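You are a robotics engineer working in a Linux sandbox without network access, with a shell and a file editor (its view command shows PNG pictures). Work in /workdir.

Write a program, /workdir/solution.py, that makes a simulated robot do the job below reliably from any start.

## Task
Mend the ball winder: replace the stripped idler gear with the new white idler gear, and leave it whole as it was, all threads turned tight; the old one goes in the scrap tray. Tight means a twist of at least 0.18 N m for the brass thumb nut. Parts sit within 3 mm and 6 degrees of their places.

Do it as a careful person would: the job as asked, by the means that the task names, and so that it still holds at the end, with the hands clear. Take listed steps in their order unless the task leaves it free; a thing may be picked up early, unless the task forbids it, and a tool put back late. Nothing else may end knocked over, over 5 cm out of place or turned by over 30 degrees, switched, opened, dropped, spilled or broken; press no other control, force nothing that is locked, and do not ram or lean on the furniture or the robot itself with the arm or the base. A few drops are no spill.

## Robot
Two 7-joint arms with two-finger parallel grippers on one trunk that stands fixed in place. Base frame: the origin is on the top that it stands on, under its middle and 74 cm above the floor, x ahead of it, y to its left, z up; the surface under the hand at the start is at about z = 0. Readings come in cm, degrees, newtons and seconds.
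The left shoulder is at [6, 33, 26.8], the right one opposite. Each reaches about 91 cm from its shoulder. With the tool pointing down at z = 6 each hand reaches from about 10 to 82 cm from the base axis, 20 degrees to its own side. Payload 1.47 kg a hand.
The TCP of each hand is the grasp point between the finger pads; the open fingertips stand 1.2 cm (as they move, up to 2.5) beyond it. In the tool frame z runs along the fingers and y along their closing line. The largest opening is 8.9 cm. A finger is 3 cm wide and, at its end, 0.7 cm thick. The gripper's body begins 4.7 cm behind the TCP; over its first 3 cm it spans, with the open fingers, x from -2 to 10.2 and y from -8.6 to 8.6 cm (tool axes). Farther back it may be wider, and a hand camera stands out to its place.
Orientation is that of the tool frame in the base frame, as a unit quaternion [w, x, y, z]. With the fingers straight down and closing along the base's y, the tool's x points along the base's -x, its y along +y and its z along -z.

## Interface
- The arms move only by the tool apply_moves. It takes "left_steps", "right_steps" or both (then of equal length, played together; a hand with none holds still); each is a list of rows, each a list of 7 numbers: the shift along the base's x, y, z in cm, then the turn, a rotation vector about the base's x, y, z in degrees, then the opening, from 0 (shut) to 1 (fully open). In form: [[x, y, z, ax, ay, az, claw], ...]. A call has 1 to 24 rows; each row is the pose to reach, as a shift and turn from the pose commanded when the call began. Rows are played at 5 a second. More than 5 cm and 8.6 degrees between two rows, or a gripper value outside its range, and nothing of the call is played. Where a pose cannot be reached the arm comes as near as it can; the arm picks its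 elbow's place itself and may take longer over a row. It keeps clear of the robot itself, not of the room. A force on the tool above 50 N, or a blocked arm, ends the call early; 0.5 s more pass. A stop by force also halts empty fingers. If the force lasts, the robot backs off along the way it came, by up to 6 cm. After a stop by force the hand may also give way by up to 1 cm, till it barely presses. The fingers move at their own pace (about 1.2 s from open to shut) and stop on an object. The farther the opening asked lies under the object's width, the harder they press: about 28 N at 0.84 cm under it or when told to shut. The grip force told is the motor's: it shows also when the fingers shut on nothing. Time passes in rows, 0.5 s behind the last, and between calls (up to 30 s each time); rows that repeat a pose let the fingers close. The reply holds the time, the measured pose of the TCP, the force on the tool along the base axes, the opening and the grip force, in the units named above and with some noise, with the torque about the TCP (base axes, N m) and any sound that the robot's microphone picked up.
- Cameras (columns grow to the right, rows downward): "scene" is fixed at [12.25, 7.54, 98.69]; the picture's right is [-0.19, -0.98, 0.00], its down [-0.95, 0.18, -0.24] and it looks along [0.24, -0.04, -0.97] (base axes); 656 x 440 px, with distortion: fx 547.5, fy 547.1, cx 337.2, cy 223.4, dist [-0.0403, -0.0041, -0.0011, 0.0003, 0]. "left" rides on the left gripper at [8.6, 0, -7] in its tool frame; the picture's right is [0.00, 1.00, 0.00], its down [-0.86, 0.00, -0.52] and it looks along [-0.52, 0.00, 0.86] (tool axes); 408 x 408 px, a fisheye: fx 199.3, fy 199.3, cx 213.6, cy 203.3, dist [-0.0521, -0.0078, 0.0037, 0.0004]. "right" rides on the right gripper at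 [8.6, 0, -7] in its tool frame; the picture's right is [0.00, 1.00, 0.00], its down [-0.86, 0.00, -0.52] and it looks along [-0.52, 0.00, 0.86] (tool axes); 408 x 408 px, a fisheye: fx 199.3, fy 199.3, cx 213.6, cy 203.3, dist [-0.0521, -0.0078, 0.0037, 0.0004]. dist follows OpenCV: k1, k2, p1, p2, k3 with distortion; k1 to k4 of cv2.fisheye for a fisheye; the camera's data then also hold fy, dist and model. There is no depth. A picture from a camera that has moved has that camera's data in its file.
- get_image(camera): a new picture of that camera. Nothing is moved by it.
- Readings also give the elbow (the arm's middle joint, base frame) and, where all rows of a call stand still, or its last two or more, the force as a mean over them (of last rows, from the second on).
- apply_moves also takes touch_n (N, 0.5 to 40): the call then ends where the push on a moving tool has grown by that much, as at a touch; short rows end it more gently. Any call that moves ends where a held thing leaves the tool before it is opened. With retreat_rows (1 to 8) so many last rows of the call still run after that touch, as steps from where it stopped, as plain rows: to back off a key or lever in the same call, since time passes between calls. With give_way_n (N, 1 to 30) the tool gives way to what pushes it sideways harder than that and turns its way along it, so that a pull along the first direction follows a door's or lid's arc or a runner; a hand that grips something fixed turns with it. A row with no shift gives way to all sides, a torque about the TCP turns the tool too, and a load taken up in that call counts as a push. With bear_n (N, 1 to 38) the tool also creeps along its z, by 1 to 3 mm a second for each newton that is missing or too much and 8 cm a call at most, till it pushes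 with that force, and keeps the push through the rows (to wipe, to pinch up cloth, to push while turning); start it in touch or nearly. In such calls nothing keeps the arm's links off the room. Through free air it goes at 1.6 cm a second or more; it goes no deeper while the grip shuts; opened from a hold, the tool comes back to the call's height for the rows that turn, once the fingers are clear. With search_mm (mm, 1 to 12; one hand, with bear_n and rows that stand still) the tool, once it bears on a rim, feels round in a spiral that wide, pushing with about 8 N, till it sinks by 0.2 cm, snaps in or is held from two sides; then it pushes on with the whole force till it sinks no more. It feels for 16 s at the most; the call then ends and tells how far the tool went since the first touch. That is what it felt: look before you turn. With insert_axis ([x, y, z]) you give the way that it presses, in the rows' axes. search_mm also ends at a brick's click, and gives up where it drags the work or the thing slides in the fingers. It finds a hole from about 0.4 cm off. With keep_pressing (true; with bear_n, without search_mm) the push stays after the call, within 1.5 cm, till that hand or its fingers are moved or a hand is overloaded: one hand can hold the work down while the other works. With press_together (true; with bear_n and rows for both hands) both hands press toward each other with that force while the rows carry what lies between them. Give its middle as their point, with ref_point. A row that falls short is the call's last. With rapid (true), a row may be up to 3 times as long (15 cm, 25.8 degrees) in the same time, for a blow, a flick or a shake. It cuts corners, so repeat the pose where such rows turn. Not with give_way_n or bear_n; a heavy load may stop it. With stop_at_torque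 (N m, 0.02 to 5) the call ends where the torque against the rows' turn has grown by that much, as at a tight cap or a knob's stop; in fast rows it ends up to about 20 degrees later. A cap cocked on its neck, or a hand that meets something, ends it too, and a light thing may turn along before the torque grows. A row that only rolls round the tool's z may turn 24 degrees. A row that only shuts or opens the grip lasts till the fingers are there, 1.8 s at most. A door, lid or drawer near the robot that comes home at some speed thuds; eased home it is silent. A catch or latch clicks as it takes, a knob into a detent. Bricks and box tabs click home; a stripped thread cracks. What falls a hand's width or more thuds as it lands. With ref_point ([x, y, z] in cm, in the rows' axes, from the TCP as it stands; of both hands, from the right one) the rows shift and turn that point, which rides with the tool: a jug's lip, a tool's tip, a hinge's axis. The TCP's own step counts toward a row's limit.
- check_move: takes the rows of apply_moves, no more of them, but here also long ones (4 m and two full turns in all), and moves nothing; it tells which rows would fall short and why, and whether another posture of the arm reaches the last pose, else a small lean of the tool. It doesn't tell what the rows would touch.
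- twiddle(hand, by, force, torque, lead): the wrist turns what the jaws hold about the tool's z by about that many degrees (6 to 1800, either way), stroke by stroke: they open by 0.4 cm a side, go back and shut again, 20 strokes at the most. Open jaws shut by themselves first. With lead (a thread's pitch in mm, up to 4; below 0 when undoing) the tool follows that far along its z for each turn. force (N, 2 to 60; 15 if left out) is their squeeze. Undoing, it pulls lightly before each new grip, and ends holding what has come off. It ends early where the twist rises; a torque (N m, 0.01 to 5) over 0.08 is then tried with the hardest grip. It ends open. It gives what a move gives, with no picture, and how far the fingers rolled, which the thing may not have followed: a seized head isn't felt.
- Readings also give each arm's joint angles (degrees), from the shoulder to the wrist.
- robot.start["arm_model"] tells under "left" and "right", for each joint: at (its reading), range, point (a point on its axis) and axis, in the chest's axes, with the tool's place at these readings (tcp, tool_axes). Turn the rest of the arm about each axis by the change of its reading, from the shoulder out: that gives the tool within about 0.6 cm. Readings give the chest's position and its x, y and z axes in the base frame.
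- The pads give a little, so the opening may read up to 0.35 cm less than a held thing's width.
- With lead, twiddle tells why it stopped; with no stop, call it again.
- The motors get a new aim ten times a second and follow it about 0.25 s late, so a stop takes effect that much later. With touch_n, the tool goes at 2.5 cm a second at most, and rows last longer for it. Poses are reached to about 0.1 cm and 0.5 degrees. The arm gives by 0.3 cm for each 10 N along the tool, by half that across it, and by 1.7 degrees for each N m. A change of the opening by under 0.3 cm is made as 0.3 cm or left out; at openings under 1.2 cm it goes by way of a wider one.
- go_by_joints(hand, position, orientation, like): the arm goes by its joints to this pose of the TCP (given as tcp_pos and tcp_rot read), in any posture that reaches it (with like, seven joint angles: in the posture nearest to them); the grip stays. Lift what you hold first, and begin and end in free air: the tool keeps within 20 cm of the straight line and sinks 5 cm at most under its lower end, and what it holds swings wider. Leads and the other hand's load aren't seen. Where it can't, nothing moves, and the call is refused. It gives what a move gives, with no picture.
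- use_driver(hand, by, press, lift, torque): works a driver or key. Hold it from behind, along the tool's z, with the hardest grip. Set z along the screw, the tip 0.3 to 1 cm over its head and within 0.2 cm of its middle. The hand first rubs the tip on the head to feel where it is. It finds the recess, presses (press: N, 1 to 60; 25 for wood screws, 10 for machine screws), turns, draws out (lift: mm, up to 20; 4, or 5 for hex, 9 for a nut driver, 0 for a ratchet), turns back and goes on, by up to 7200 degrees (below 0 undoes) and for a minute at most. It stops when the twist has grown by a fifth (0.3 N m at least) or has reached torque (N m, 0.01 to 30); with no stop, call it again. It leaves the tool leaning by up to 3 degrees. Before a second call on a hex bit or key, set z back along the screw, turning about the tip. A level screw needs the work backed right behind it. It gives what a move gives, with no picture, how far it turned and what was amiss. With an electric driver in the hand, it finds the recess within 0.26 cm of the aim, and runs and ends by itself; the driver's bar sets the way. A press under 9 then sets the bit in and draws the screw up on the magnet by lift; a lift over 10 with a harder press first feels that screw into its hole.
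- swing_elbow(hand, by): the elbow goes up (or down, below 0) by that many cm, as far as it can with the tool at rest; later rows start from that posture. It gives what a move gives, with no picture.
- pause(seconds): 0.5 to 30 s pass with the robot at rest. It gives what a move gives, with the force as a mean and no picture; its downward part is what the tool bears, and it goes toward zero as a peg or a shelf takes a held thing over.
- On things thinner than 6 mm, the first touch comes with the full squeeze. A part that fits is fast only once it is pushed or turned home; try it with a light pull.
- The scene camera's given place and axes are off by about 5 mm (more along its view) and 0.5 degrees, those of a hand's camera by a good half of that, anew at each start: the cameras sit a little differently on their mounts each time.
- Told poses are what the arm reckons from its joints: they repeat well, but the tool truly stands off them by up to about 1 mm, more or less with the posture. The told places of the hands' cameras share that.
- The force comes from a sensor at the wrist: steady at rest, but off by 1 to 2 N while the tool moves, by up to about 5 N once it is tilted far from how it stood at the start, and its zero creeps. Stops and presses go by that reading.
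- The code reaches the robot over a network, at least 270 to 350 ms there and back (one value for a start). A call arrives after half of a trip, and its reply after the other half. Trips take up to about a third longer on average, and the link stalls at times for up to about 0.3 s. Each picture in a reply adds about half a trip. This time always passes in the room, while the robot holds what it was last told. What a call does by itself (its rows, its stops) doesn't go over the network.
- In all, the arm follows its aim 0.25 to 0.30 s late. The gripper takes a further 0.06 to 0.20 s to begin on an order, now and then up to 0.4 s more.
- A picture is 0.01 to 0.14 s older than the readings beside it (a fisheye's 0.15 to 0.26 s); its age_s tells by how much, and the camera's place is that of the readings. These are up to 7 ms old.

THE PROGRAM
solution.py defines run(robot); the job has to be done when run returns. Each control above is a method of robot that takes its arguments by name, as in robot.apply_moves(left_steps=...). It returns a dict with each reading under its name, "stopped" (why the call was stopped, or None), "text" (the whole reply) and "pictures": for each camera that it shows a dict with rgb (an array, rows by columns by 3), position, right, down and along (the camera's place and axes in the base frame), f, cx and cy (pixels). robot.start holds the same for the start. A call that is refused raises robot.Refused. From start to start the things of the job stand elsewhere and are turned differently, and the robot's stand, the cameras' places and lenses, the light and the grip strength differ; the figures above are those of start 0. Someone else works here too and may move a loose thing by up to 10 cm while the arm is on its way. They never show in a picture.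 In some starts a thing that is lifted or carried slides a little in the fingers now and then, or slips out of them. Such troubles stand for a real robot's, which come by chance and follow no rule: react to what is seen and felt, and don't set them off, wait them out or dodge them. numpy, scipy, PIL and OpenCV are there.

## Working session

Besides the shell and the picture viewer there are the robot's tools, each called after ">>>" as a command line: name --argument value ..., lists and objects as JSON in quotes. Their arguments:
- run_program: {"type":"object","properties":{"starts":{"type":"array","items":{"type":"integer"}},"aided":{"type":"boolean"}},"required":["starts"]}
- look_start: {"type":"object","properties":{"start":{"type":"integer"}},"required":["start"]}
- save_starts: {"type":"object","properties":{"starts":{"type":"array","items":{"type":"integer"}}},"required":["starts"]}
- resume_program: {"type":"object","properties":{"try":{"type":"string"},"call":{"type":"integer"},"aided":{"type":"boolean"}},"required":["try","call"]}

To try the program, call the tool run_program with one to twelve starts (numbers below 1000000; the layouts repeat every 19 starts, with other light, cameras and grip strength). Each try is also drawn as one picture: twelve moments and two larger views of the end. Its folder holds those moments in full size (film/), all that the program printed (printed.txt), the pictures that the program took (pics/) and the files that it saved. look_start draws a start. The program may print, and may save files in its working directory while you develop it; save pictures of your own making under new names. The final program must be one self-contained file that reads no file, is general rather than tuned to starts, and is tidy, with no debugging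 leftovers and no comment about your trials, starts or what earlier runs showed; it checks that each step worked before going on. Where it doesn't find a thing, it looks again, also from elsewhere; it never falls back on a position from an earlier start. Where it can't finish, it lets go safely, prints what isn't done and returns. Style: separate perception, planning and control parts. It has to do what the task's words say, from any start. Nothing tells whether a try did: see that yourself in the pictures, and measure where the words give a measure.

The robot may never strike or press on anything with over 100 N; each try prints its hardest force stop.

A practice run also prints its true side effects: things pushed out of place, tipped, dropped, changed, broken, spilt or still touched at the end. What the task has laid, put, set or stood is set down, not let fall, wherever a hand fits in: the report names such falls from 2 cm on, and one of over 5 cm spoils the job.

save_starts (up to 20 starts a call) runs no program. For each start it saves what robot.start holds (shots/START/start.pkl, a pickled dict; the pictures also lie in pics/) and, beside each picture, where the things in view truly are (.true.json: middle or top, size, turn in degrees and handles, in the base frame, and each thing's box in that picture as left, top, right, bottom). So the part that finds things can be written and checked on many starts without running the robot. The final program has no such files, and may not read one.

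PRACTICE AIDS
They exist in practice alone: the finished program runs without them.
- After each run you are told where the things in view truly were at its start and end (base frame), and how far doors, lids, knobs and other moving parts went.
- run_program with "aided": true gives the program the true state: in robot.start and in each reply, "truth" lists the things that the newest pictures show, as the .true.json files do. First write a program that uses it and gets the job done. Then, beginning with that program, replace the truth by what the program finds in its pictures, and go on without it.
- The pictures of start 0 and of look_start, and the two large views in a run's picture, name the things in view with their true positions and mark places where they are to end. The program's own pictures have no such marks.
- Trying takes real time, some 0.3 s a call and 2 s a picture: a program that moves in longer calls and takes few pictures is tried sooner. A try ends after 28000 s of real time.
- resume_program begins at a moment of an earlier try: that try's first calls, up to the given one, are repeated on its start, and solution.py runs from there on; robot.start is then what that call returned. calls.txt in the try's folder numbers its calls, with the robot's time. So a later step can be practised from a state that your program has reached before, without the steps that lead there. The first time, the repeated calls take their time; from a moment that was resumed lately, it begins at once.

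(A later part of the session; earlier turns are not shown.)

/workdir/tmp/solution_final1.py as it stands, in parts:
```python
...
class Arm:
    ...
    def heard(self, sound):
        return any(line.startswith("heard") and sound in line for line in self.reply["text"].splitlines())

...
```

>>> run_program --starts '[76,77,78,79,80,81,82,83,84,85,86,87]'

```text
start 76: the program ran to its end; ended at 955 s after 469 calls; force stops 0; side effects: none; picture: runs/039_start76/film.png
truly, at the start (base frame, cm): drive gear middle [35.5, 16.2, 4.2], turned -90.0 degrees; cone pinion middle [35.5, 7.8, 4.2], turned -90.0 degrees; white idler gear middle [39.5, -5.3, 2.0], turned -89.0 degrees; gear cover middle [35.5, 12.0, 4.6], turned -90.0 degrees; brass thumb nut middle [35.5, 22.2, 6.2], turned -90.0 degrees; brass thumb nut middle [35.5, 1.8, 6.2], turned -90.0 degrees; winder crank middle [34.1, 16.2, 8.1], turned -90.0 degrees; winding cone middle [35.5, 7.8, 10.1], turned -90.0 degrees; stripped idler gear middle [35.5, 11.0, 3.7], turned -90.0 degrees; scrap tray top [44.5, -18.0, 1.3], turned -90.0 degrees; scrap tray middle [44.5, -18.0, 1.9], turned -90.0 degrees; ball winder base middle [35.5, 12.0, 4.0], turned -90.0 degrees; brown project board middle [38.5, 12.0, 0.5], turned -90.0 degrees; winder leaflet middle [67.5, 12.0, 13.3], turned -90.0 degrees
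truly, at the end (base frame, cm): drive gear middle [35.2, 16.3, 4.2], turned -89.0 degrees; cone pinion middle [35.3, 7.9, 4.2], turned -89.0 degrees; white idler gear middle [35.2, 11.1, 3.7], turned -86.0 degrees; gear cover middle [35.2, 12.1, 4.6], turned -89.0 degrees; brass thumb nut middle [35.1, 22.3, 6.2], turned -142.0 degrees; brass thumb nut middle [35.4, 1.9, 6.2], turned 87.0 degrees; winder crank middle [33.8, 16.3, 8.1], turned -90.0 degrees; winding cone middle [35.3, 7.9, 10.1], turned -91.0 degrees; stripped idler gear middle [44.5, -18.1, 2.4], turned -90.0 degrees; scrap tray top [44.5, -18.0, 1.3], turned -90.0 degrees; yellow jumper middle [36.2, 73.6, 2.8], its own corners (two of the hem, then the upper outer ends) [[45.8, 72.3, 1.0], [27.7, 64.6, 0.8], [31.6, 72.0, 0.8], [35.7, 79.1, 0.9]], the middle of its top edge [37.6, 66.8, 0.6], 20% lying open; canvas basket middle [36.0, 73.4, 3.5], turned -90.0 degrees
The winder is mended.
time 954.5 calls 469

start 77: the program ran to its end; ended at 949 s after 458 calls; force stops 0; side effects: none; picture: runs/039_start77/film.png
truly, at the start (base frame, cm): drive gear middle [35.5, -23.8, 4.2], turned -90.0 degrees; cone pinion middle [35.5, -32.2, 4.2], turned -90.0 degrees; white idler gear middle [39.5, -48.2, 2.0], turned 156.0 degrees; gear cover middle [35.5, -28.0, 4.6], turned -90.0 degrees; brass thumb nut middle [35.5, -17.8, 6.2], turned -90.0 degrees; brass thumb nut middle [35.5, -38.2, 6.2], turned -90.0 degrees; winder crank middle [34.1, -23.8, 8.1], turned -90.0 degrees; winding cone middle [35.5, -32.2, 10.1], turned -90.0 degrees; stripped idler gear middle [35.5, -29.0, 3.7], turned -90.0 degrees; scrap tray top [44.5, -58.0, 1.3], turned -90.0 degrees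; scrap tray middle [44.5, -58.0, 1.9], turned -90.0 degrees; ball winder base middle [35.5, -28.0, 4.0], turned -90.0 degrees; brown project board middle [38.5, -28.0, 0.5], turned -90.0 degrees; winder leaflet middle [67.5, -28.0, 13.3], turned -90.0 degrees
truly, at the end (base frame, cm): drive gear middle [35.3, -23.7, 4.2], turned -90.0 degrees; cone pinion middle [35.3, -32.1, 4.2], turned -90.0 degrees; white idler gear middle [35.3, -28.9, 3.7], turned 156.0 degrees; gear cover middle [35.4, -27.9, 4.6], turned -90.0 degrees; brass thumb nut middle [35.3, -17.7, 6.2], turned 100.0 degrees; brass thumb nut middle [35.3, -38.1, 6.2], turned 85.0 degrees; winder crank middle [33.9, -23.7, 8.1], turned -88.0 degrees; winding cone middle [35.3, -32.1, 10.1], turned -90.0 degrees; stripped idler gear middle [44.5, -58.2, 2.4], turned -90.0 degrees; scrap tray top [44.5, -58.0, 1.3], turned -90.0 degrees; scrap tray middle [44.5, -58.0, 1.9], turned -90.0 degrees; yellow jumper middle [36.2, 33.6, 2.8], its own corners (two of the hem, then the upper outer ends) [[45.9, 32.3, 1.0], [27.7, 24.6, 0.8], [31.6, 32.0, 0.8], [35.7, 39.0, 0.9]], the middle of its top edge [37.7, 26.8, 0.6], 20% lying open; canvas basket middle [36.0, 33.4, 3.5], turned -90.0 degrees; ball winder base middle [35.3, -27.9, 4.0], turned -90.0 degrees; brown project board middle [38.5, -27.9, 0.5], turned -90.0 degrees
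The winder is mended.
time 949.1 calls 458

start 78: the program ran to its end; ended at 1011 s after 488 calls; force stops 0; side effects: none; picture: runs/039_start78/film.png
truly, at the start (base frame, cm): drive gear middle [35.5, 16.2, 4.2], turned -90.0 degrees; cone pinion middle [35.5, 7.8, 4.2], turned -90.0 degrees; white idler gear middle [36.9, -9.0, 2.0], turned 178.0 degrees; gear cover middle [35.5, 12.0, 4.6], turned -90.0 degrees; brass thumb nut middle [35.5, 22.2, 6.2], turned -90.0 degrees; brass thumb nut middle [35.5, 1.8, 6.2], turned -90.0 degrees; winder crank middle [34.1, 16.2, 8.1], turned -90.0 degrees; winding cone middle [35.5, 7.8, 10.1], turned -90.0 degrees; stripped idler gear middle [35.5, 11.0, 3.7], turned -90.0 degrees; scrap tray top [44.5, -18.0, 1.3], turned -90.0 degrees; scrap tray middle [44.5, -18.0, 1.9], turned -90.0 degrees; ball winder base middle [35.5, 12.0, 4.0], turned -90.0 degrees; brown project board middle [38.5, 12.0, 0.5], turned -90.0 degrees; winder leaflet middle [67.5, 12.0, 13.3], turned -90.0 degrees
truly, at the end (base frame, cm): drive gear middle [35.5, 16.2, 4.2], turned -90.0 degrees; cone pinion middle [35.5, 7.8, 4.2], turned -90.0 degrees; white idler gear middle [35.4, 11.0, 3.7], turned -180.0 degrees; gear cover middle [35.5, 11.9, 4.6], turned -90.0 degrees; brass thumb nut middle [35.5, 22.1, 6.2], turned 104.0 degrees; brass thumb nut middle [35.5, 1.7, 6.2], turned 80.0 degrees; winder crank middle [34.1, 16.2, 8.1], turned -91.0 degrees; winding cone middle [35.5, 7.7, 10.1], turned -90.0 degrees; stripped idler gear middle [44.5, -17.9, 2.4], turned -90.0 degrees; scrap tray top [44.5, -18.0, 1.3], turned -90.0 degrees; yellow jumper middle [36.2, 73.6, 2.8], its own corners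 (two of the hem, then the upper outer ends) [[45.8, 72.3, 1.0], [27.7, 64.6, 0.8], [31.6, 72.0, 0.8], [35.7, 79.1, 0.9]], the middle of its top edge [37.6, 66.8, 0.6], 20% lying open; canvas basket middle [36.0, 73.4, 3.5], turned -90.0 degrees
While taking off the cover: the cover slipped out of the fingers
The winder is mended.
time 1011.2 calls 488

start 79: the program ran to its end; ended at 988 s after 494 calls; force stops 0; side effects: none; picture: runs/039_start79/film.png
truly, at the start (base frame, cm): drive gear middle [35.5, -18.8, 4.2], turned -90.0 degrees; cone pinion middle [35.5, -27.2, 4.2], turned -90.0 degrees; white idler gear middle [45.3, -29.1, 2.0], turned 121.0 degrees; gear cover middle [35.5, -23.0, 4.6], turned -90.0 degrees; brass thumb nut middle [35.5, -12.8, 6.2], turned -90.0 degrees; brass thumb nut middle [35.5, -33.2, 6.2], turned -90.0 degrees; winder crank middle [34.1, -18.8, 8.1], turned -90.0 degrees; winding cone middle [35.5, -27.2, 10.1], turned -90.0 degrees; stripped idler gear middle [35.5, -24.0, 3.7], turned -90.0 degrees; scrap tray top [40.8, -46.0, 1.3], turned 176.0 degrees; scrap tray middle [40.8, -46.0, 1.9], turned 176.0 degrees; ball winder base middle [35.5, -23.0, 4.0], turned -90.0 degrees; brown project board middle [38.5, -23.0, 0.5], turned -90.0 degrees; winder leaflet middle [68.4, -25.4, 13.3], turned -90.0 degrees
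truly, at the end (base frame, cm): drive gear middle [35.3, -18.7, 4.2], turned -90.0 degrees; cone pinion middle [35.2, -27.1, 4.2], turned -90.0 degrees; white idler gear middle [35.2, -23.9, 3.7], turned 121.0 degrees; gear cover middle [35.2, -23.0, 4.6], turned -90.0 degrees; brass thumb nut middle [35.3, -12.7, 6.2], turned 67.0 degrees; brass thumb nut middle [35.2, -33.1, 6.2], turned 70.0 degrees; winder crank middle [33.9, -18.7, 8.1], turned -91.0 degrees; winding cone middle [35.2, -27.1, 10.1], turned -119.0 degrees; stripped idler gear middle [41.0, -46.1, 2.4], turned -89.0 degrees; scrap tray top [40.8, -46.0, 1.3], turned 176.0 degrees; yellow jumper middle [36.2, 38.6, 2.8], its own corners (two of the hem, then the upper outer ends) [[45.9, 37.3, 1.0], [27.7, 29.6, 0.8], [31.6, 37.0, 0.8], [35.7, 44.0, 0.9]], the middle of its top edge [37.7, 31.8, 0.6], 20% lying open; scrap tray middle [40.8, -46.0, 1.9], turned 176.0 degrees; canvas basket middle [36.0, 38.4, 3.5], turned -90.0 degrees; ball winder base middle [35.3, -22.9, 4.0], turned -90.0 degrees
The winder is mended.
time 987.6 calls 494

start 80: the program ran to its end; ended at 899 s after 459 calls; force stops 0; side effects: none; picture: runs/039_start80/film.png
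truly, at the start (base frame, cm): drive gear middle [35.5, -23.8, 4.2], turned -90.0 degrees; cone pinion middle [35.5, -32.2, 4.2], turned -90.0 degrees; white idler gear middle [42.4, -43.6, 2.0], turned -24.0 degrees; gear cover middle [35.5, -28.0, 4.6], turned -90.0 degrees; brass thumb nut middle [35.5, -17.8, 6.2], turned -90.0 degrees; brass thumb nut middle [35.5, -38.2, 6.2], turned -90.0 degrees; winder crank middle [34.1, -23.8, 8.1], turned -90.0 degrees; winding cone middle [35.5, -32.2, 10.1], turned -90.0 degrees; stripped idler gear middle [35.5, -29.0, 3.7], turned -90.0 degrees; scrap tray top [44.5, -58.0, 1.3], turned -90.0 degrees; scrap tray middle [44.5, -58.0, 1.9], turned -90.0 degrees; ball winder base middle [35.5, -28.0, 4.0], turned -90.0 degrees; winder leaflet middle [67.5, -28.0, 13.3], turned -90.0 degrees; brown project board middle [38.5, -28.0, 0.5], turned -90.0 degrees
truly, at the end (base frame, cm): drive gear middle [35.5, -23.8, 4.2], turned -90.0 degrees; cone pinion middle [35.5, -32.2, 4.2], turned -90.0 degrees; white idler gear middle [35.5, -29.0, 3.7], turned -24.0 degrees; gear cover middle [35.5, -28.0, 4.6], turned -90.0 degrees; brass thumb nut middle [35.5, -17.8, 6.2], turned 93.0 degrees; brass thumb nut middle [35.5, -38.2, 6.2], turned 87.0 degrees; winder crank middle [34.1, -23.8, 8.1], turned -92.0 degrees; winding cone middle [35.5, -32.2, 10.1], turned -90.0 degrees; stripped idler gear middle [44.6, -58.2, 2.4], turned -90.0 degrees; scrap tray top [44.5, -58.0, 1.3], turned -90.0 degrees; scrap tray middle [44.5, -58.0, 1.9], turned -90.0 degrees; yellow jumper middle [36.2, 33.6, 2.8], its own corners (two of the hem, then the upper outer ends) [[45.9, 32.3, 1.0], [27.7, 24.6, 0.8], [31.6, 32.0, 0.8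], [35.7, 39.1, 0.9]], the middle of its top edge [37.7, 26.8, 0.6], 20% lying open; canvas basket middle [36.0, 33.4, 3.5], turned -90.0 degrees; ball winder base middle [35.5, -28.0, 4.0], turned -90.0 degrees; brown project board middle [38.6, -28.0, 0.5], turned -90.0 degrees
The winder is mended.
time 899.1 calls 459

start 81: the program ran to its end; ended at 927 s after 463 calls; force stops 0; side effects: none; picture: runs/039_start81/film.png
truly, at the start (base frame, cm): drive gear middle [35.5, 16.2, 4.2], turned -90.0 degrees; cone pinion middle [35.5, 7.8, 4.2], turned -90.0 degrees; white idler gear middle [45.3, 9.0, 2.0], turned -95.0 degrees; gear cover middle [35.5, 12.0, 4.6], turned -90.0 degrees; brass thumb nut middle [35.5, 22.2, 6.2], turned -90.0 degrees; brass thumb nut middle [35.5, 1.8, 6.2], turned -90.0 degrees; winder crank middle [34.1, 16.2, 8.1], turned -90.0 degrees; winding cone middle [35.5, 7.8, 10.1], turned -90.0 degrees; stripped idler gear middle [35.5, 11.0, 3.7], turned -90.0 degrees; scrap tray top [44.5, -18.0, 1.3], turned -90.0 degrees; yellow jumper middle [36.2, 73.6, 2.8], its own corners (two of the hem, then the upper outer ends) [[45.9, 72.3, 1.0], [27.7, 64.6, 0.8], [31.6, 72.0, 0.8], [35.7, 79.0, 0.9]], the middle of its top edge [37.7, 66.8, 0.6], 20% lying open; canvas basket middle [36.0, 73.4, 3.5], turned -90.0 degrees; scrap tray middle [44.5, -18.0, 1.9], turned -90.0 degrees; ball winder base middle [35.5, 12.0, 4.0], turned -90.0 degrees; brown project board middle [38.5, 12.0, 0.5], turned -90.0 degrees; winder leaflet middle [68.0, 7.1, 13.3], turned -90.0 degrees
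truly, at the end (base frame, cm): drive gear middle [35.3, 16.2, 4.2], turned -90.0 degrees; cone pinion middle [35.3, 7.8, 4.2], turned -90.0 degrees; white idler gear middle [35.3, 11.0, 3.7], turned -94.0 degrees; gear cover middle [35.2, 11.9, 4.6], turned -90.0 degrees; brass thumb nut middle [35.3, 22.2, 6.2], turned 81.0 degrees; brass thumb nut middle [35.3, 1.8, 6.2], turned 79.0 degrees; winder crank middle [33.9, 16.3, 8.1], turned -94.0 degrees; winding cone middle [35.3, 7.8, 10.1], turned -90.0 degrees; stripped idler gear middle [44.4, -17.7, 2.4], turned -91.0 degrees; scrap tray top [44.5, -18.0, 1.3], turned -90.0 degrees; yellow jumper middle [36.2, 73.6, 2.8], its own corners (two of the hem, then the upper outer ends) [[45.9, 72.3, 1.0], [27.7, 64.6, 0.8], [31.6, 72.0, 0.8], [35.7, 79.0, 0.9]], the middle of its top edge [37.7, 66.8, 0.6], 20% lying open; canvas basket middle [36.0, 73.4, 3.5], turned -90.0 degrees
The winder is mended.
time 926.8 calls 463

start 82: the program ran to its end; ended at 911 s after 464 calls; force stops 0; side effects: none; picture: runs/039_start82/film.png
truly, at the start (base frame, cm): drive gear middle [35.5, 16.2, 4.2], turned -90.0 degrees; cone pinion middle [35.5, 7.8, 4.2], turned -90.0 degrees; white idler gear middle [39.5, -8.0, 2.0], turned 179.0 degrees; gear cover middle [35.5, 12.0, 4.6], turned -90.0 degrees; brass thumb nut middle [35.5, 22.2, 6.2], turned -90.0 degrees; brass thumb nut middle [35.5, 1.8, 6.2], turned -90.0 degrees; winder crank middle [34.1, 16.2, 8.1], turned -90.0 degrees; winding cone middle [35.5, 7.8, 10.1], turned -90.0 degrees; stripped idler gear middle [35.5, 11.0, 3.7], turned -90.0 degrees; scrap tray top [44.5, -18.0, 1.3], turned -90.0 degrees; ball winder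 base middle [35.5, 12.0, 4.0], turned -90.0 degrees; brown project board middle [38.5, 12.0, 0.5], turned -90.0 degrees; scrap tray middle [44.5, -18.0, 1.9], turned -90.0 degrees; winder leaflet middle [67.9, 8.6, 13.3], turned -90.0 degrees
truly, at the end (base frame, cm): drive gear middle [35.4, 16.2, 4.2], turned -90.0 degrees; cone pinion middle [35.4, 7.8, 4.2], turned -90.0 degrees; white idler gear middle [35.4, 11.0, 3.7], turned -179.0 degrees; gear cover middle [35.4, 12.0, 4.6], turned -90.0 degrees; brass thumb nut middle [35.4, 22.2, 6.2], turned 102.0 degrees; brass thumb nut middle [35.5, 1.8, 6.2], turned 84.0 degrees; winder crank middle [34.0, 16.2, 8.1], turned -90.0 degrees; winding cone middle [35.4, 7.8, 10.1], turned -90.0 degrees; stripped idler gear middle [44.5, -17.7, 2.4], turned -90.0 degrees; scrap tray top [44.5, -18.0, 1.3], turned -90.0 degrees; yellow jumper middle [36.2, 73.6, 2.8], its own corners (two of the hem, then the upper outer ends) [[45.9, 72.3, 1.0], [27.7, 64.6, 0.8], [31.6, 72.0, 0.8], [35.7, 79.0, 0.9]], the middle of its top edge [37.7, 66.8, 0.6], 20% lying open; canvas basket middle [36.0, 73.4, 3.5], turned -90.0 degrees
The winder is mended.
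time 911.2 calls 464

start 83: the program ran to its end; ended at 951 s after 464 calls; force stops 0; side effects: none; picture: runs/039_start83/film.png
truly, at the start (base frame, cm): drive gear middle [35.5, 16.2, 4.2], turned -90.0 degrees; cone pinion middle [35.5, 7.8, 4.2], turned -90.0 degrees; white idler gear middle [44.2, 8.1, 2.0], turned 53.0 degrees; gear cover middle [35.5, 12.0, 4.6], turned -90.0 degrees; brass thumb nut middle [35.5, 22.2, 6.2], turned -90.0 degrees; brass thumb nut middle [35.5, 1.8, 6.2], turned -90.0 degrees; winder crank middle [34.1, 16.2, 8.1], turned -90.0 degrees; winding cone middle [35.5, 7.8, 10.1], turned -90.0 degrees; stripped idler gear middle [35.5, 11.0, 3.7], turned -90.0 degrees; scrap tray top [44.5, -18.0, 1.3], turned -90.0 degrees; scrap tray middle [44.5, -18.0, 1.9], turned -90.0 degrees; ball winder base middle [35.5, 12.0, 4.0], turned -90.0 degrees; brown project board middle [38.5, 12.0, 0.5], turned -90.0 degrees; winder leaflet middle [67.5, 12.0, 13.3], turned -90.0 degrees
truly, at the end (base frame, cm): drive gear middle [35.5, 16.1, 4.2], turned -90.0 degrees; cone pinion middle [35.5, 7.7, 4.2], turned -90.0 degrees; white idler gear middle [35.5, 10.9, 3.7], turned 131.0 degrees; gear cover middle [35.5, 11.9, 4.6], turned -90.0 degrees; brass thumb nut middle [35.5, 22.1, 6.2], turned 96.0 degrees; brass thumb nut middle [35.6, 1.7, 6.2], turned 63.0 degrees; winder crank middle [34.1, 16.2, 8.1], turned -92.0 degrees; winding cone middle [35.5, 7.7, 10.1], turned -90.0 degrees; stripped idler gear middle [44.5, -18.0, 2.4], turned -89.0 degrees; scrap tray top [44.5, -18.0, 1.3], turned -90.0 degrees; yellow jumper middle [36.2, 73.6, 2.8], its own corners (two of the hem, then the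 upper outer ends) [[45.8, 72.3, 1.0], [27.7, 64.6, 0.8], [31.6, 72.0, 0.8], [35.7, 79.1, 0.9]], the middle of its top edge [37.6, 66.8, 0.6], 20% lying open; canvas basket middle [36.0, 73.4, 3.5], turned -90.0 degrees
The winder is mended.
time 951.2 calls 464

start 84: the program ran to its end; ended at 918 s after 463 calls; force stops 0; side effects: none; picture: runs/039_start84/film.png
truly, at the start (base frame, cm): drive gear middle [35.5, 16.2, 4.2], turned -90.0 degrees; white idler gear middle [37.7, -8.0, 2.0], turned 141.0 degrees; gear cover middle [35.5, 12.0, 4.6], turned -90.0 degrees; brass thumb nut middle [35.5, 22.2, 6.2], turned -90.0 degrees; brass thumb nut middle [35.5, 1.8, 6.2], turned -90.0 degrees; winder crank middle [34.1, 16.2, 8.1], turned -90.0 degrees; winding cone middle [35.5, 7.8, 10.1], turned -90.0 degrees; stripped idler gear middle [35.5, 11.0, 3.7], turned -90.0 degrees; scrap tray top [44.5, -18.0, 1.3], turned -90.0 degrees; scrap tray middle [44.5, -18.0, 1.9], turned -90.0 degrees; ball winder base middle [35.5, 12.0, 4.0], turned -90.0 degrees; brown project board middle [38.5, 12.0, 0.5], turned -90.0 degrees; winder leaflet middle [67.5, 12.0, 13.3], turned -90.0 degrees
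truly, at the end (base frame, cm): drive gear middle [35.5, 16.2, 4.2], turned -90.0 degrees; cone pinion middle [35.5, 7.8, 4.2], turned -90.0 degrees; white idler gear middle [35.4, 11.0, 3.7], turned 141.0 degrees; gear cover middle [35.4, 12.1, 4.6], turned -89.0 degrees; brass thumb nut middle [35.4, 22.2, 6.2], turned 98.0 degrees; brass thumb nut middle [35.5, 1.8, 6.2], turned 85.0 degrees; winder crank middle [34.1, 16.2, 8.1], turned -89.0 degrees; winding cone middle [35.5, 7.8, 10.1], turned -90.0 degrees; stripped idler gear middle [44.6, -17.9, 2.4], turned -90.0 degrees; scrap tray top [44.5, -18.0, 1.3], turned -90.0 degrees; yellow jumper middle [36.2, 73.6, 2.8], its own corners (two of the hem, then the upper outer ends) [[45.8, 72.3, 1.0], [27.7, 64.6, 0.8], [31.6, 72.0, 0.8], [35.7, 79.1, 0.9]], the middle of its top edge [37.6, 66.8, 0.6], 20% lying open; canvas basket middle [36.0, 73.4, 3.5], turned -90.0 degrees
The winder is mended.
time 917.9 calls 463

start 85: the program ran to its end; ended at 1001 s after 499 calls; force stops 0; side effects: none; picture: runs/039_start85/film.png
truly, at the start (base frame, cm): drive gear middle [30.5, -28.8, 4.2], turned -90.0 degrees; cone pinion middle [30.5, -37.2, 4.2], turned -90.0 degrees; white idler gear middle [34.7, -49.5, 2.0], turned -71.0 degrees; gear cover middle [30.5, -33.0, 4.6], turned -90.0 degrees; brass thumb nut middle [30.5, -22.8, 6.2], turned -90.0 degrees; brass thumb nut middle [30.5, -43.2, 6.2], turned -90.0 degrees; winder crank middle [29.1, -28.8, 8.1], turned -90.0 degrees; winding cone middle [30.5, -37.2, 10.1], turned -90.0 degrees; stripped idler gear middle [30.5, -34.0, 3.7], turned -90.0 degrees; scrap tray top [32.4, -61.2, 1.3], turned -18.0 degrees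; scrap tray middle [32.4, -61.2, 1.9], turned -18.0 degrees; ball winder base middle [30.5, -33.0, 4.0], turned -90.0 degrees; brown project board middle [33.5, -33.0, 0.5], turned -90.0 degrees; winder leaflet middle [62.5, -33.0, 13.3], turned -90.0 degrees
truly, at the end (base frame, cm): drive gear middle [30.4, -28.8, 4.2], turned -90.0 degrees; cone pinion middle [30.4, -37.2, 4.2], turned -90.0 degrees; white idler gear middle [30.4, -34.0, 3.7], turned -72.0 degrees; gear cover middle [30.4, -33.0, 4.6], turned -90.0 degrees; brass thumb nut middle [30.4, -22.8, 6.2], turned 72.0 degrees; brass thumb nut middle [30.4, -43.2, 6.2], turned 66.0 degrees; winder crank middle [29.0, -28.8, 8.1], turned -90.0 degrees; winding cone middle [30.4, -37.2, 10.1], turned -90.0 degrees; stripped idler gear middle [32.4, -61.2, 2.4], turned -120.0 degrees; scrap tray top [32.4, -61.2, 1.3], turned -18.0 degrees; scrap tray middle [32.4, -61.2, 1.9], turned -18.0 degrees; ball winder base middle [30.4, -33.0, 4.0], turned -90.0 degrees; brown project board middle [33.5, -33.0, 0.5], turned -90.0 degrees; yellow jumper middle [31.2, 28.6, 2.8], its own corners (two of the hem, then the upper outer ends) [[40.9, 27.3, 1.0], [22.7, 19.6, 0.8], [26.6, 27.0, 0.8], [30.7, 34.0, 0.9]], the middle of its top edge [32.7, 21.8, 0.6], 20% lying open; canvas basket middle [31.0, 28.4, 3.5], turned -90.0 degrees
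The winder is mended.
time 1001.1 calls 499

start 86: the program ran to its end; ended at 912 s after 459 calls; force stops 0; side effects: none; picture: runs/039_start86/film.png
truly, at the start (base frame, cm): drive gear middle [30.5, -28.8, 4.2], turned -90.0 degrees; cone pinion middle [30.5, -37.2, 4.2], turned -90.0 degrees; white idler gear middle [38.3, -50.7, 2.0], turned 88.0 degrees; gear cover middle [30.5, -33.0, 4.6], turned -90.0 degrees; brass thumb nut middle [30.5, -22.8, 6.2], turned -90.0 degrees; brass thumb nut middle [30.5, -43.2, 6.2], turned -90.0 degrees; winder crank middle [29.1, -28.8, 8.1], turned -90.0 degrees; winding cone middle [30.5, -37.2, 10.1], turned -90.0 degrees; stripped idler gear middle [30.5, -34.0, 3.7], turned -90.0 degrees; scrap tray top [39.5, -63.0, 1.3], turned -90.0 degrees; winder leaflet middle [62.6, -32.3, 13.3], turned -90.0 degrees; scrap tray middle [39.5, -63.0, 1.9], turned -90.0 degrees; ball winder base middle [30.5, -33.0, 4.0], turned -90.0 degrees; brown project board middle [33.5, -33.0, 0.5], turned -90.0 degrees
truly, at the end (base frame, cm): drive gear middle [30.3, -28.6, 4.2], turned -90.0 degrees; cone pinion middle [30.4, -37.1, 4.2], turned -90.0 degrees; white idler gear middle [30.3, -33.8, 3.7], turned 88.0 degrees; gear cover middle [30.3, -32.8, 4.6], turned -90.0 degrees; brass thumb nut middle [30.3, -22.6, 6.2], turned 103.0 degrees; brass thumb nut middle [30.4, -43.0, 6.2], turned 69.0 degrees; winder crank middle [28.9, -28.6, 8.1], turned -90.0 degrees; winding cone middle [30.4, -37.0, 10.1], turned -89.0 degrees; stripped idler gear middle [39.5, -63.3, 2.4], turned -89.0 degrees; scrap tray top [39.5, -63.0, 1.3], turned -90.0 degrees; scrap tray middle [39.5, -63.0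, 1.9], turned -90.0 degrees; ball winder base middle [30.3, -32.8, 4.0], turned -90.0 degrees; brown project board middle [33.5, -32.9, 0.5], turned -90.0 degrees; yellow jumper middle [31.2, 28.6, 2.8], its own corners (two of the hem, then the upper outer ends) [[40.9, 27.3, 1.0], [22.7, 19.6, 0.8], [26.6, 27.0, 0.8], [30.7, 34.1, 0.9]], the middle of its top edge [32.7, 21.8, 0.6], 20% lying open; canvas basket middle [31.0, 28.4, 3.5], turned -90.0 degrees
The winder is mended.
time 911.4 calls 459

start 87: the program ran to its end; ended at 934 s after 463 calls; force stops 0; side effects: none; picture: runs/039_start87/film.png
truly, at the start (base frame, cm): drive gear middle [35.5, 16.2, 4.2], turned -90.0 degrees; cone pinion middle [35.5, 7.8, 4.2], turned -90.0 degrees; white idler gear middle [41.3, -6.3, 2.0], turned -77.0 degrees; gear cover middle [35.5, 12.0, 4.6], turned -90.0 degrees; brass thumb nut middle [35.5, 22.2, 6.2], turned -90.0 degrees; brass thumb nut middle [35.5, 1.8, 6.2], turned -90.0 degrees; winder crank middle [34.1, 16.2, 8.1], turned -90.0 degrees; winding cone middle [35.5, 7.8, 10.1], turned -90.0 degrees; stripped idler gear middle [35.5, 11.0, 3.7], turned -90.0 degrees; scrap tray top [44.5, -18.0, 1.3], turned -90.0 degrees; scrap tray middle [44.5, -18.0, 1.9], turned -90.0 degrees; ball winder base middle [35.5, 12.0, 4.0], turned -90.0 degrees; brown project board middle [38.5, 12.0, 0.5], turned -90.0 degrees; winder leaflet middle [67.5, 12.0, 13.3], turned -90.0 degrees
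truly, at the end (base frame, cm): drive gear middle [35.4, 16.3, 4.2], turned -90.0 degrees; cone pinion middle [35.4, 7.9, 4.2], turned -90.0 degrees; white idler gear middle [35.4, 11.1, 3.7], turned -76.0 degrees; gear cover middle [35.4, 12.2, 4.6], turned -90.0 degrees; brass thumb nut middle [35.4, 22.3, 6.2], turned 122.0 degrees; brass thumb nut middle [35.4, 1.9, 6.2], turned 78.0 degrees; winder crank middle [34.0, 16.3, 8.1], turned -90.0 degrees; winding cone middle [35.4, 7.9, 10.1], turned -91.0 degrees; stripped idler gear middle [44.4, -17.9, 2.4], turned -90.0 degrees; scrap tray top [44.5, -18.0, 1.3], turned -90.0 degrees; yellow jumper middle [36.2, 73.6, 2.8], its own corners (two of the hem, then the upper outer ends) [[45.9, 72.3, 1.0], [27.7, 64.6, 0.8], [31.6, 72.0, 0.8], [35.7, 79.0, 0.9]], the middle of its top edge [37.7, 66.8, 0.6], 20% lying open; canvas basket middle [36.0, 73.4, 3.5], turned -90.0 degrees
The winder is mended.
time 933.5 calls 463
```

```bash
cd /workdir; for s in 76 77 78 79 80 81 82 83 84 85 86 87; do echo "--- $s"; grep -E "^(!!|  >)" runs/039_start$s/log.txt | grep -v "park" | tr '\n' ';' | cut -c1-400; echo; grep -c "heard.*snap" runs/039_start$s/log.txt; grep -o "rose to the torque[^|]*" runs/039_start$s/log.txt | cut -c1-120; done; cat src/55_planner.py
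```

```text
--- 76
  > survey left [];

2
rose to the torque asked for
rose to the torque asked for
--- 77
  > survey right [];

2
rose to the torque asked for
rose to the torque asked for
--- 78
  > survey left [];!! SETBACK the cover slipped out of the fingers;  > find_fallen left ['cover', ''];

2
rose to the torque asked for
rose to the torque asked for
--- 79
  > survey right [];  > reach_aslant right ['cone'];  > find_fallen right ['cone', ''];

2
rose to the torque asked for
rose to the torque asked for
--- 80
  > survey right [];

2
rose to the torque asked for
rose to the torque asked for
--- 81
  > survey left [];

2
rose to the torque asked for
rose to the torque asked for
--- 82
  > survey left [];

2
rose to the torque asked for
rose to the torque asked for
--- 83
  > survey left [];

2
rose to the torque asked for
rose to the torque asked for
--- 84
  > survey left [];

2
rose to the torque asked for
rose to the torque asked for
--- 85
  > survey right [];  > reach_aslant right ['crank'];  > find_fallen right ['crank', ''];

2
rose to the torque asked for
rose to the torque asked for
--- 86
  > survey right [];

2
rose to the torque asked for
rose to the torque asked for
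--- 87
  > survey left [];

2
rose to the torque asked for
rose to the torque asked for
# ----------------------------------------------------------------------------
# Planning: grips, places and ways
# ----------------------------------------------------------------------------

WRIST_BEHIND, WRIST_ASIDE = 24.7, 7.6
ARM_SPAN = (14.5, 62.0)
WRIST_ROOM = 135.0
TRUNK_FRONT = 16.0
SHOULDER_ROOM = 21.0
OTHER_SHOULDER_ROOM = 25.0
BACKDROP_HEIGHT = 28.0
HEADROOM = 1.3


class Planner:
    """Plans for the hand at one shoulder."""

    def __init__(self, scene, shoulder):
        self.scene = scene
        self.shoulder = shoulder

    # Reach and room

    def bearing(self, point):
        return heading(point - self.shoulder)

    def distance(self, point):
        return norm((point - self.shoulder)[:2])

    def reaches(self, tool, slack=0.0):
        """Whether the arm can hold the tool there; with slack, it may come that much nearer to the robot itself."""
        axis = tool.R[:, 2]
        wrist = tool.p - WRIST_BEHIND * axis
        way = wrist - self.shoulder
        along = way @ axis
        stretch = math.hypot(along, norm(way - along * axis) - WRIST_ASIDE)
        return (ARM_SPAN[0] < stretch < ARM_SPAN[1] and min(tool.p[0], wrist[0]) + slack > TRUNK_FRONT
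                and self.distance(wrist) + slack > SHOULDER_ROOM
                and self.distance(wrist * (1, -1, 1)) > OTHER_SHOULDER_ROOM
                and abs(wrap(tool.facing - self.bearing(tool.p))) < WRIST_ROOM)

    def covers(self, point):
        """Whether the hand can work from above at a point."""
        return all(self.reaches(Pose(at_height(point, z), downward(self.bearing(point)))) for z in (3.5, 14))

    def backdrop(self):
        """A steep slope for the leaflet that leans back behind the board."""
        board = self.scene.board.pose
        if board is None:
            return np.zeros((0, 3))
        x, depth = (grid.ravel() for grid in np.meshgrid(span(45, 0.4), np.arange(1, 15, 0.4)))
        return board(np.c_[x, BOARD[0].y1 + depth, np.minimum(4 * depth, BACKDROP_HEIGHT)])

    def terrain(self, margin, *without, extra=()):
        bodies = [*(thing.bulk for thing in self.scene.things(*without)), *extra]
        return Terrain([*(body.cloud() for body in bodies), self.backdrop()], margin)

    def travel_height(self, start, end, turn, opening, held=None, grip=None):
        """The least height of the TCP at which hand and load pass over everything."""
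        cloud = hand_cloud(round(opening, 1))
        if held:
            cloud = np.r_[cloud, held.bulk.at(grip).cloud(0.8)]
        terrain = self.terrain(1.0, held)
        count = 2 + int(norm(end.p - start.p) + swept_angle(start, end, turn) / 5)
        clouds = [between(start, end, turn, share).level_with(0)(cloud) for share in np.linspace(0, 1, count)]
        points = np.concatenate(clouds)
        return HEADROOM + max(-terrain.clearance(points), BOARD_TOP + 0.5 - points[:, 2].min())

    def lookout(self, point, facing, height):
        """The pose nearest to one over the point that the hand can take."""
        wall, cloud = Terrain([self.backdrop()], 1.5), hand_cloud(FULL_OPENING)
        for spot in nearest_first(Pose(point), 60, 60, 2, point):
            bearing = self.bearing(spot)
            aside = np.clip(wrap(facing - bearing), 10 - WRIST_ROOM, WRIST_ROOM - 10)
            tool = Pose(at_height(spot, height), downward(bearing + aside))
            if self.reaches(tool) and wall.clearance(tool(cloud)) > 0:
                return tool
        return self.home()

    def home(self):
        """A pose in free air straight ahead of the shoulder."""
        return Pose(at_height(self.shoulder + (27, 0, 0), 33), downward(0))

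    def resting(self):
        """A pose out of the other hand's way."""
        point = np.array([30.0, math.copysign(55, self.shoulder[1]), 33.0])
        return Pose(point, downward(self.bearing(point)))

    # Grips

    def side(self, part):
        """Which way round the plain grip takes a part, so that the wrist has room at its seat."""
        return 0 if abs(wrap(self.scene.seat_of(part).yaw - self.bearing(self.scene.base.pose.p))) < 100 else 180

    def plain_tool(self, part, pose):
        return Pose(pose.p + part.hold * UP, downward(pose.yaw + self.side(part)))

    def grip_on(self, part, tool):
        """The pose of a held part in the tool frame; a round one counts as turned with the tool."""
        grip = tool.inverse() @ part.pose
        return grip if part.period else grip @ Pose(R=about_z(heading(grip.R[1]) + 90 + self.side(part)))

    def grasp(self, part):
        """The plain grip on a standing part, or None if it lies over or there is no room for the hand."""
        if part.seated:
            return Grasp(self.plain_tool(part, part.pose), part.width, part.gap)
        if part.pose.tilt > 8:
            return None
        along = self.scene.seat_of(part).yaw
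        yaws = [part.pose.yaw] if part.period else [along + turn for turn in outwards(180, 15)]
        tools = [self.plain_tool(part, Pose(part.pose.p, about_z(yaw))) for yaw in yaws]
        for margin, gap in ((1.0, part.gap), (0.5, part.gap), (0.25, part.width + 1.0)):
            terrain = self.terrain(margin, part)
            for tool in filter(self.reaches, tools):
                if terrain.clearance(tool(hand_cloud(gap, 0.45))) > 0.1:
                    return Grasp(tool, part.width, gap)
        return None

    def slanted_grasps(self, part):
        """Grips on a part as it lies, one for each attitude of the tool; those that stand it up best come first."""
        shifts = np.array([(x, 0, z) for x in span(1.8, 0.3) for z in np.arange(-0.3, 2.2, 0.15)])
        options = []
        for pinch, sense, lean in itertools.product(pinches(part), (1, -1), LEANS):
            line, width = sense * pinch.line, pinch.width
            down = unit(line * line[2] - UP)
            attitude = np.c_[np.cross(line, down), line, down] @ rotation([0, lean, 0])
            tool = Pose(pinch.middle - fingertip(width) * attitude[:, 2], attitude)
            if not self.reaches(tool, slack=7):
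                continue
            corners = tool(np.r_[hand_corners(width), hand_corners(width + 1.2)])
            room = np.min(corners[:, 2] - self.scene.floor(corners, -0.5)) + shifts @ attitude[2]
            bites = pinch.bites(tool, shifts)
            costs = stances(part, tool.inverse() @ part.pose, width, shifts)[1].min(axis=1)
            costs += pinch.cost + 0.3 * abs(lean) + 20 * abs(line[2]) - 40 * np.minimum(bites, 1.1)
            costs += 4 * np.linalg.norm(tool(shifts + fingertip(width) * UP) - part.pose([0, 0, part.waist]), axis=1)
            usable = (room > 0.15) & (bites > 0.35) & np.isfinite(costs)
            options += [(cost, tool, shift, width) for cost, shift in zip(costs[usable], shifts[usable])]
        terrain, used = self.terrain(0.25, part), set()
        passed = np.concatenate([part.body.cloud(0.6) - depth * UP for depth in (0, 0.8, 1.6, 3, 5)])
        for _, unshifted, shift, width in sorted(options, key=lambda option: option[0]):
            tool, gap = unshifted @ Pose(shift), width + 1.2
            if (unshifted not in used and terrain.clearance(tool(hand_cloud(gap, 0.45))) > 0.15
                    and not Body(hand_solids(gap), tool).holds(passed, 0.15).any()):
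                used.add(unshifted)
                yield Grasp(tool, width, gap, plain=False)

    def dragging(self, part):
        """The shut fingers on top of a hemmed-in part and the shift that draws it into the open, or None."""
        cloud, hand = part.body.cloud(0.4), hand_cloud(0, 0.45)
        top = cloud[cloud[:, 2] > cloud[:, 2].max() - 0.1].mean(axis=0)
        tight, wide = (self.terrain(margin, part) for margin in (0.25, 2.5))
        tools = [Pose(top + fingertip(0) * UP, downward(self.bearing(top) + turn)) for turn in outwards(120, 30)]
        for shift in nearest_first(Pose(), 9, 9, 1, np.zeros(3)):
            moved = cloud + shift
            if (norm(shift) > 2 and wide.bare(moved).all() and self.scene.on_board(moved, 1).all()
                    and tight.clearance(swept(cloud + 0.8 * unit(shift), shift)) > -0.3):
                for tool in filter(self.reaches, tools):
                    if tight.clearance(swept(tool(hand), shift)) > 0.1:
                        return tool, shift
        return None

    def obstacle(self, part):
        """A loose part that is in the way of this one or of the hand at its seat."""
        seat = self.scene.seat_of(part)
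        cloud = np.r_[self.plain_tool(part, seat)(hand_cloud(part.gap)), part.shape.at(seat).cloud(0.8)]
        others = self.scene.loose_parts(part)
        return next((other for other in others if Terrain([other.body.cloud()], 0.5).clearance(cloud) < 0.2), None)

    # Places

    def scrapping(self, part, grip):
        """The tool's pose that stands the held part on the floor of the tray, or None."""
        floor = Pose(self.scene.tray.pose.p + TRAY_FLOOR * UP, self.scene.seat_of(part).R)
        terrain, cloud = self.terrain(0.5, part, self.scene.tray), hand_cloud(part.gap)
        tools = (floor.upright(turn) @ grip.inverse() for turn in outwards(180, 30))
        return next((tool for tool in tools if self.reaches(tool) and terrain.clearance(tool(cloud)) > 0.2), None)

    def parkings(self, part, grip, grasp, near, taker):
        """Poses of the tool that leave the held part where the taker can get it again; the best first."""
        cover, base = self.scene.cover, self.scene.base.pose
        if cover.seated:
            plain = self.grasp(cover)
            cover_grip = self.grip_on(cover, plain.tool)
            for tool in itertools.islice(self.free_places(cover, cover_grip, plain, base.p, self, held=part), 1):
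                yield from self.free_places(part, grip, grasp, near, taker, kept=[(cover, tool @ cover_grip)])
        yield from self.free_places(part, grip, grasp, near, taker)

    def free_places(self, part, grip, grasp, near, taker, held=None, kept=()):
        """The nearest free spot of the board for each attitude of the tool; kept are places saved for others."""
        scene = self.scene
        extra = [other.shape.at(pose) for other, pose in kept]
        tight, wide = (self.terrain(margin, part, held, extra=extra) for margin in (1.0, 2.5))
        visits = [*kept, *((other, other.pose) for other in scene.loose_parts(part, held)),
                  *((other, scene.seat_of(other)) for other in (scene.cover, scene.new_gear)),
                  (scene.old_gear, scene.tray.pose)]
        hands = [self.plain_tool(other, pose if other.period else Pose(pose.p, scene.base.pose.R))
                 (hand_cloud(other.gap)) for other, pose in visits]
        ceiling = Terrain([cloud * (1, 1, -1) for cloud in hands], 1.5)
        own, hand, present = part.shape.cloud(0.8), hand_cloud(grasp.gap), part.pose @ grip.inverse()

        def suits(tool):
            pose = tool @ grip
            cloud = pose(own)
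            if not (self.reaches(tool) and scene.on_board(cloud, 1.5).all() and wide.bare(cloud).all()):
                return False
            if pose.tilt < part.steady:
                later = [taker.plain_tool(part, pose.upright())]
            else:
                later = [Pose(tool.p, downward(tool.facing, lean)) for lean in (-35, 60)]
            return (ceiling.clearance(cloud * (1, 1, -1)) > 0.5 and all(map(taker.reaches, later))
                    and all(tight.clearance(visit(hand)) > 0.5 for visit in (tool, *later)))

        spots = nearest_first(scene.base.pose, 32, 20, 1, near)
        spots = spots[scene.on_board(spots, 2.5) & wide.bare(spots)]
        along = self.plain_tool(part, scene.seat_of(part)).facing
        leans, (costs,), (heights,) = stances(part, grip, grasp.width, np.zeros((1, 3)))

        def nearest(lean, height):
            for turn in (0, 90, -90, 45, -45, 180):
                attitude = downward((along if grasp.plain else present.facing) + turn, lean)
                offset = at_height(attitude @ grip.p, -BOARD_TOP - height)
                tools = (Pose(at_height(spot, 0) - offset, attitude) for spot in spots)
                yield from itertools.islice(filter(suits, tools), 1)

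        for _, lean, height in sorted(option for option in zip(costs, leans, heights) if option[0] < np.inf):
            found = nearest(lean, height)
            yield from found if grasp.plain else sorted(found, key=lambda tool: effort(present, tool))
```

```bash
cd /workdir; grep -E "^(==|!!|  )" runs/039_start79/log.txt | grep -v settle | cut -c1-175 | grep -E "cone|==|>" | head -70
```

```text
== finding the winder
   find_winder winder -> True [ 35.  -23.4   0.9]  e=0.00/0 cpu=0.6
== measuring the winder
  > survey right []
   survey winder -> True [ 35.35 -22.93   0.9 ]  e=0.94/2855 cpu=0.9
== finding the white gear
   search white gear -> True [ 44.82 -29.45   0.9 ]  e=0.47/138 cpu=0.4
   search white gear -> True [ 45.12 -29.     0.9 ]  e=0.63/132 cpu=0.2
== finding the scrap tray
   search scrap tray -> True [ 40.37 -46.31   0.9 ]  e=0.22/168 cpu=1.2
   search scrap tray -> True [ 40.65 -45.88   0.9 ]  e=0.39/168 cpu=1.0
== taking off the cone
   follow_winder winder -> True [ 35.34 -22.93   0.9 ]  e=0.96/834 cpu=0.3
   follow_winder winder -> True [ 35.34 -22.93   0.9 ]  e=0.96/851 cpu=0.3
  > park right ['']
   pose_in_hand cone -> moved [0.   0.02 0.04] [0. 0. 0.] [ 26.4  -37.98   3.95]  e=0.84/176 cpu=0.1
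   confirm cone -> True [ 26.3  -37.97   0.9 ]  e=0.89/205 cpu=0.0
== taking off the crank
   follow_winder winder -> True [ 35.39 -22.92   0.9 ]  e=0.82/1115 cpu=0.3
   follow_winder winder -> True [ 35.37 -22.94   0.9 ]  e=0.82/1055 cpu=0.3
  > park right ['']
   pose_in_hand crank -> moved [-0.01  0.01 -0.02] [ 0.   -0.   -0.53] [ 26.34 -17.93   3.95]  e=0.69/114 cpu=0.1
   confirm crank -> True [ 26.39 -17.97   0.9 ]  e=0.78/135 cpu=0.1
== taking off the nut by the crank
   follow_winder winder -> True [ 35.37 -22.92   0.9 ]  e=0.97/1010 cpu=0.3
   follow_winder winder -> True [ 35.36 -22.93   0.9 ]  e=0.90/707 cpu=0.3
  > park right ['']
   pose_in_hand nut by the crank -> moved [-0.07 -0.   -0.06] [0. 0. 0.] [35.3  -6.94  3.86]  e=0.67/58 cpu=0.0
   confirm nut by the crank -> True [35.31 -6.93  0.9 ]  e=0.85/75 cpu=0.0
== taking off the nut by the cone
   follow_winder winder -> True [ 35.28 -22.89   0.9 ]  e=0.88/834 cpu=0.3
   follow_winder winder -> True [ 35.28 -22.89   0.9 ]  e=0.83/665 cpu=0.3
  > park right ['']
   pose_in_hand nut by the cone -> moved [-0.01  0.   -0.04] [0. 0. 0.] [ 45.36 -34.82   3.91]  e=0.45/54 cpu=0.0
   confirm nut by the cone -> True [ 45.19 -34.74   0.9 ]  e=0.91/75 cpu=0.0
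== taking off the cover
   follow_winder winder -> True [ 35.24 -22.88   0.9 ]  e=0.89/1076 cpu=0.3
   follow_winder winder -> True [ 35.26 -22.88   0.9 ]  e=0.79/995 cpu=0.3
  > park right ['']
   pose_in_hand cover -> moved [-0.13 -0.02 -0.02] [-0.18  0.    0.19] [ 46.12 -11.95   3.94]  e=0.95/354 cpu=0.1
   confirm cover -> True [ 46.41 -11.83   0.9 ]  e=0.87/370 cpu=0.2
== scrapping the stripped gear
   follow_winder winder -> True [ 35.23 -22.84   0.9 ]  e=0.83/689 cpu=0.3
   follow_winder winder -> True [ 35.22 -22.84   0.9 ]  e=0.77/620 cpu=0.3
   pose_in_hand stripped gear -> moved [-0.04 -0.   -0.03] [0. 0. 0.] [ 40.61 -45.87   4.26]  e=0.78/111 cpu=0.0
   confirm scrap tray -> True [ 40.83 -45.93   0.9 ]  e=0.69/123 cpu=0.1
   confirm scrap tray -> True [ 40.67 -45.89   0.9 ]  e=0.77/129 cpu=0.1
   confirm stripped gear -> True [ 40.87 -45.94   1.3 ]  e=0.91/135 cpu=0.0
== fitting the white gear
   confirm white gear -> True [ 45.12 -28.99   0.9 ]  e=0.81/137 cpu=0.0
   confirm white gear -> True [ 45.17 -29.04   0.9 ]  e=0.71/129 cpu=0.0
   confirm white gear -> True [ 45.05 -29.02   0.9 ]  e=0.68/111 cpu=0.0
   pose_in_hand white gear -> moved [0.02 0.   0.03] [0. 0. 0.] [ 35.19 -23.8    8.28]  e=0.77/107 cpu=0.0
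   follow_winder winder -> True [ 35.24 -22.87   0.9 ]  e=0.80/473 cpu=0.3
   pose_in_hand white gear -> moved [-0.02  0.   -0.01] [0. 0. 0.] [ 35.18 -23.84   5.05]  e=0.75/112 cpu=0.0
   follow_winder winder -> True [ 35.22 -22.86   0.9 ]  e=0.82/470 cpu=0.2
   follow_winder winder -> True [ 35.22 -22.85   0.9 ]  e=0.83/548 cpu=0.2
   sits_home white gear -> True [ 35.22 -23.85   2.6 ]  e=0.83/126 cpu=0.0 dz=0.11
== fitting the cover
   confirm cover -> True [ 46.41 -11.8    0.9 ]  e=1.05/370 cpu=0.2
   confirm cover -> True [ 46.4  -11.83   0.9 ]  e=0.94/370 cpu=0.2
   confirm cover -> True [ 46.36 -11.84   0.9 ]  e=0.94/356 cpu=0.2
   pose_in_hand cover -> moved [ 0.02  0.01 -0.02] [-0.21  0.   -0.04] [ 35.25 -22.86   8.3 ]  e=0.92/356 cpu=0.1
   follow_winder winder -> True [ 35.23 -22.84   0.9 ]  e=0.96/702 cpu=0.3
   pose_in_hand cover -> moved [ 0.   -0.01  0.08] [0.12 0.   0.01] [ 35.25 -22.86   6.57]  e=0.89/356 cpu=0.1
   follow_winder winder -> True [ 35.24 -22.87   0.9 ]  e=0.94/683 cpu=0.3
   follow_winder winder -> True [ 35.22 -22.87   0.9 ]  e=0.89/726 cpu=0.3
   sits_home cover -> True [ 35.22 -22.87   3.8 ]  e=0.89/345 cpu=0.0 dz=0.09
== fitting the nut by the crank
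   confirm nut by the crank -> True [35.28 -6.9   0.9 ]  e=0.92/75 cpu=0.0
```

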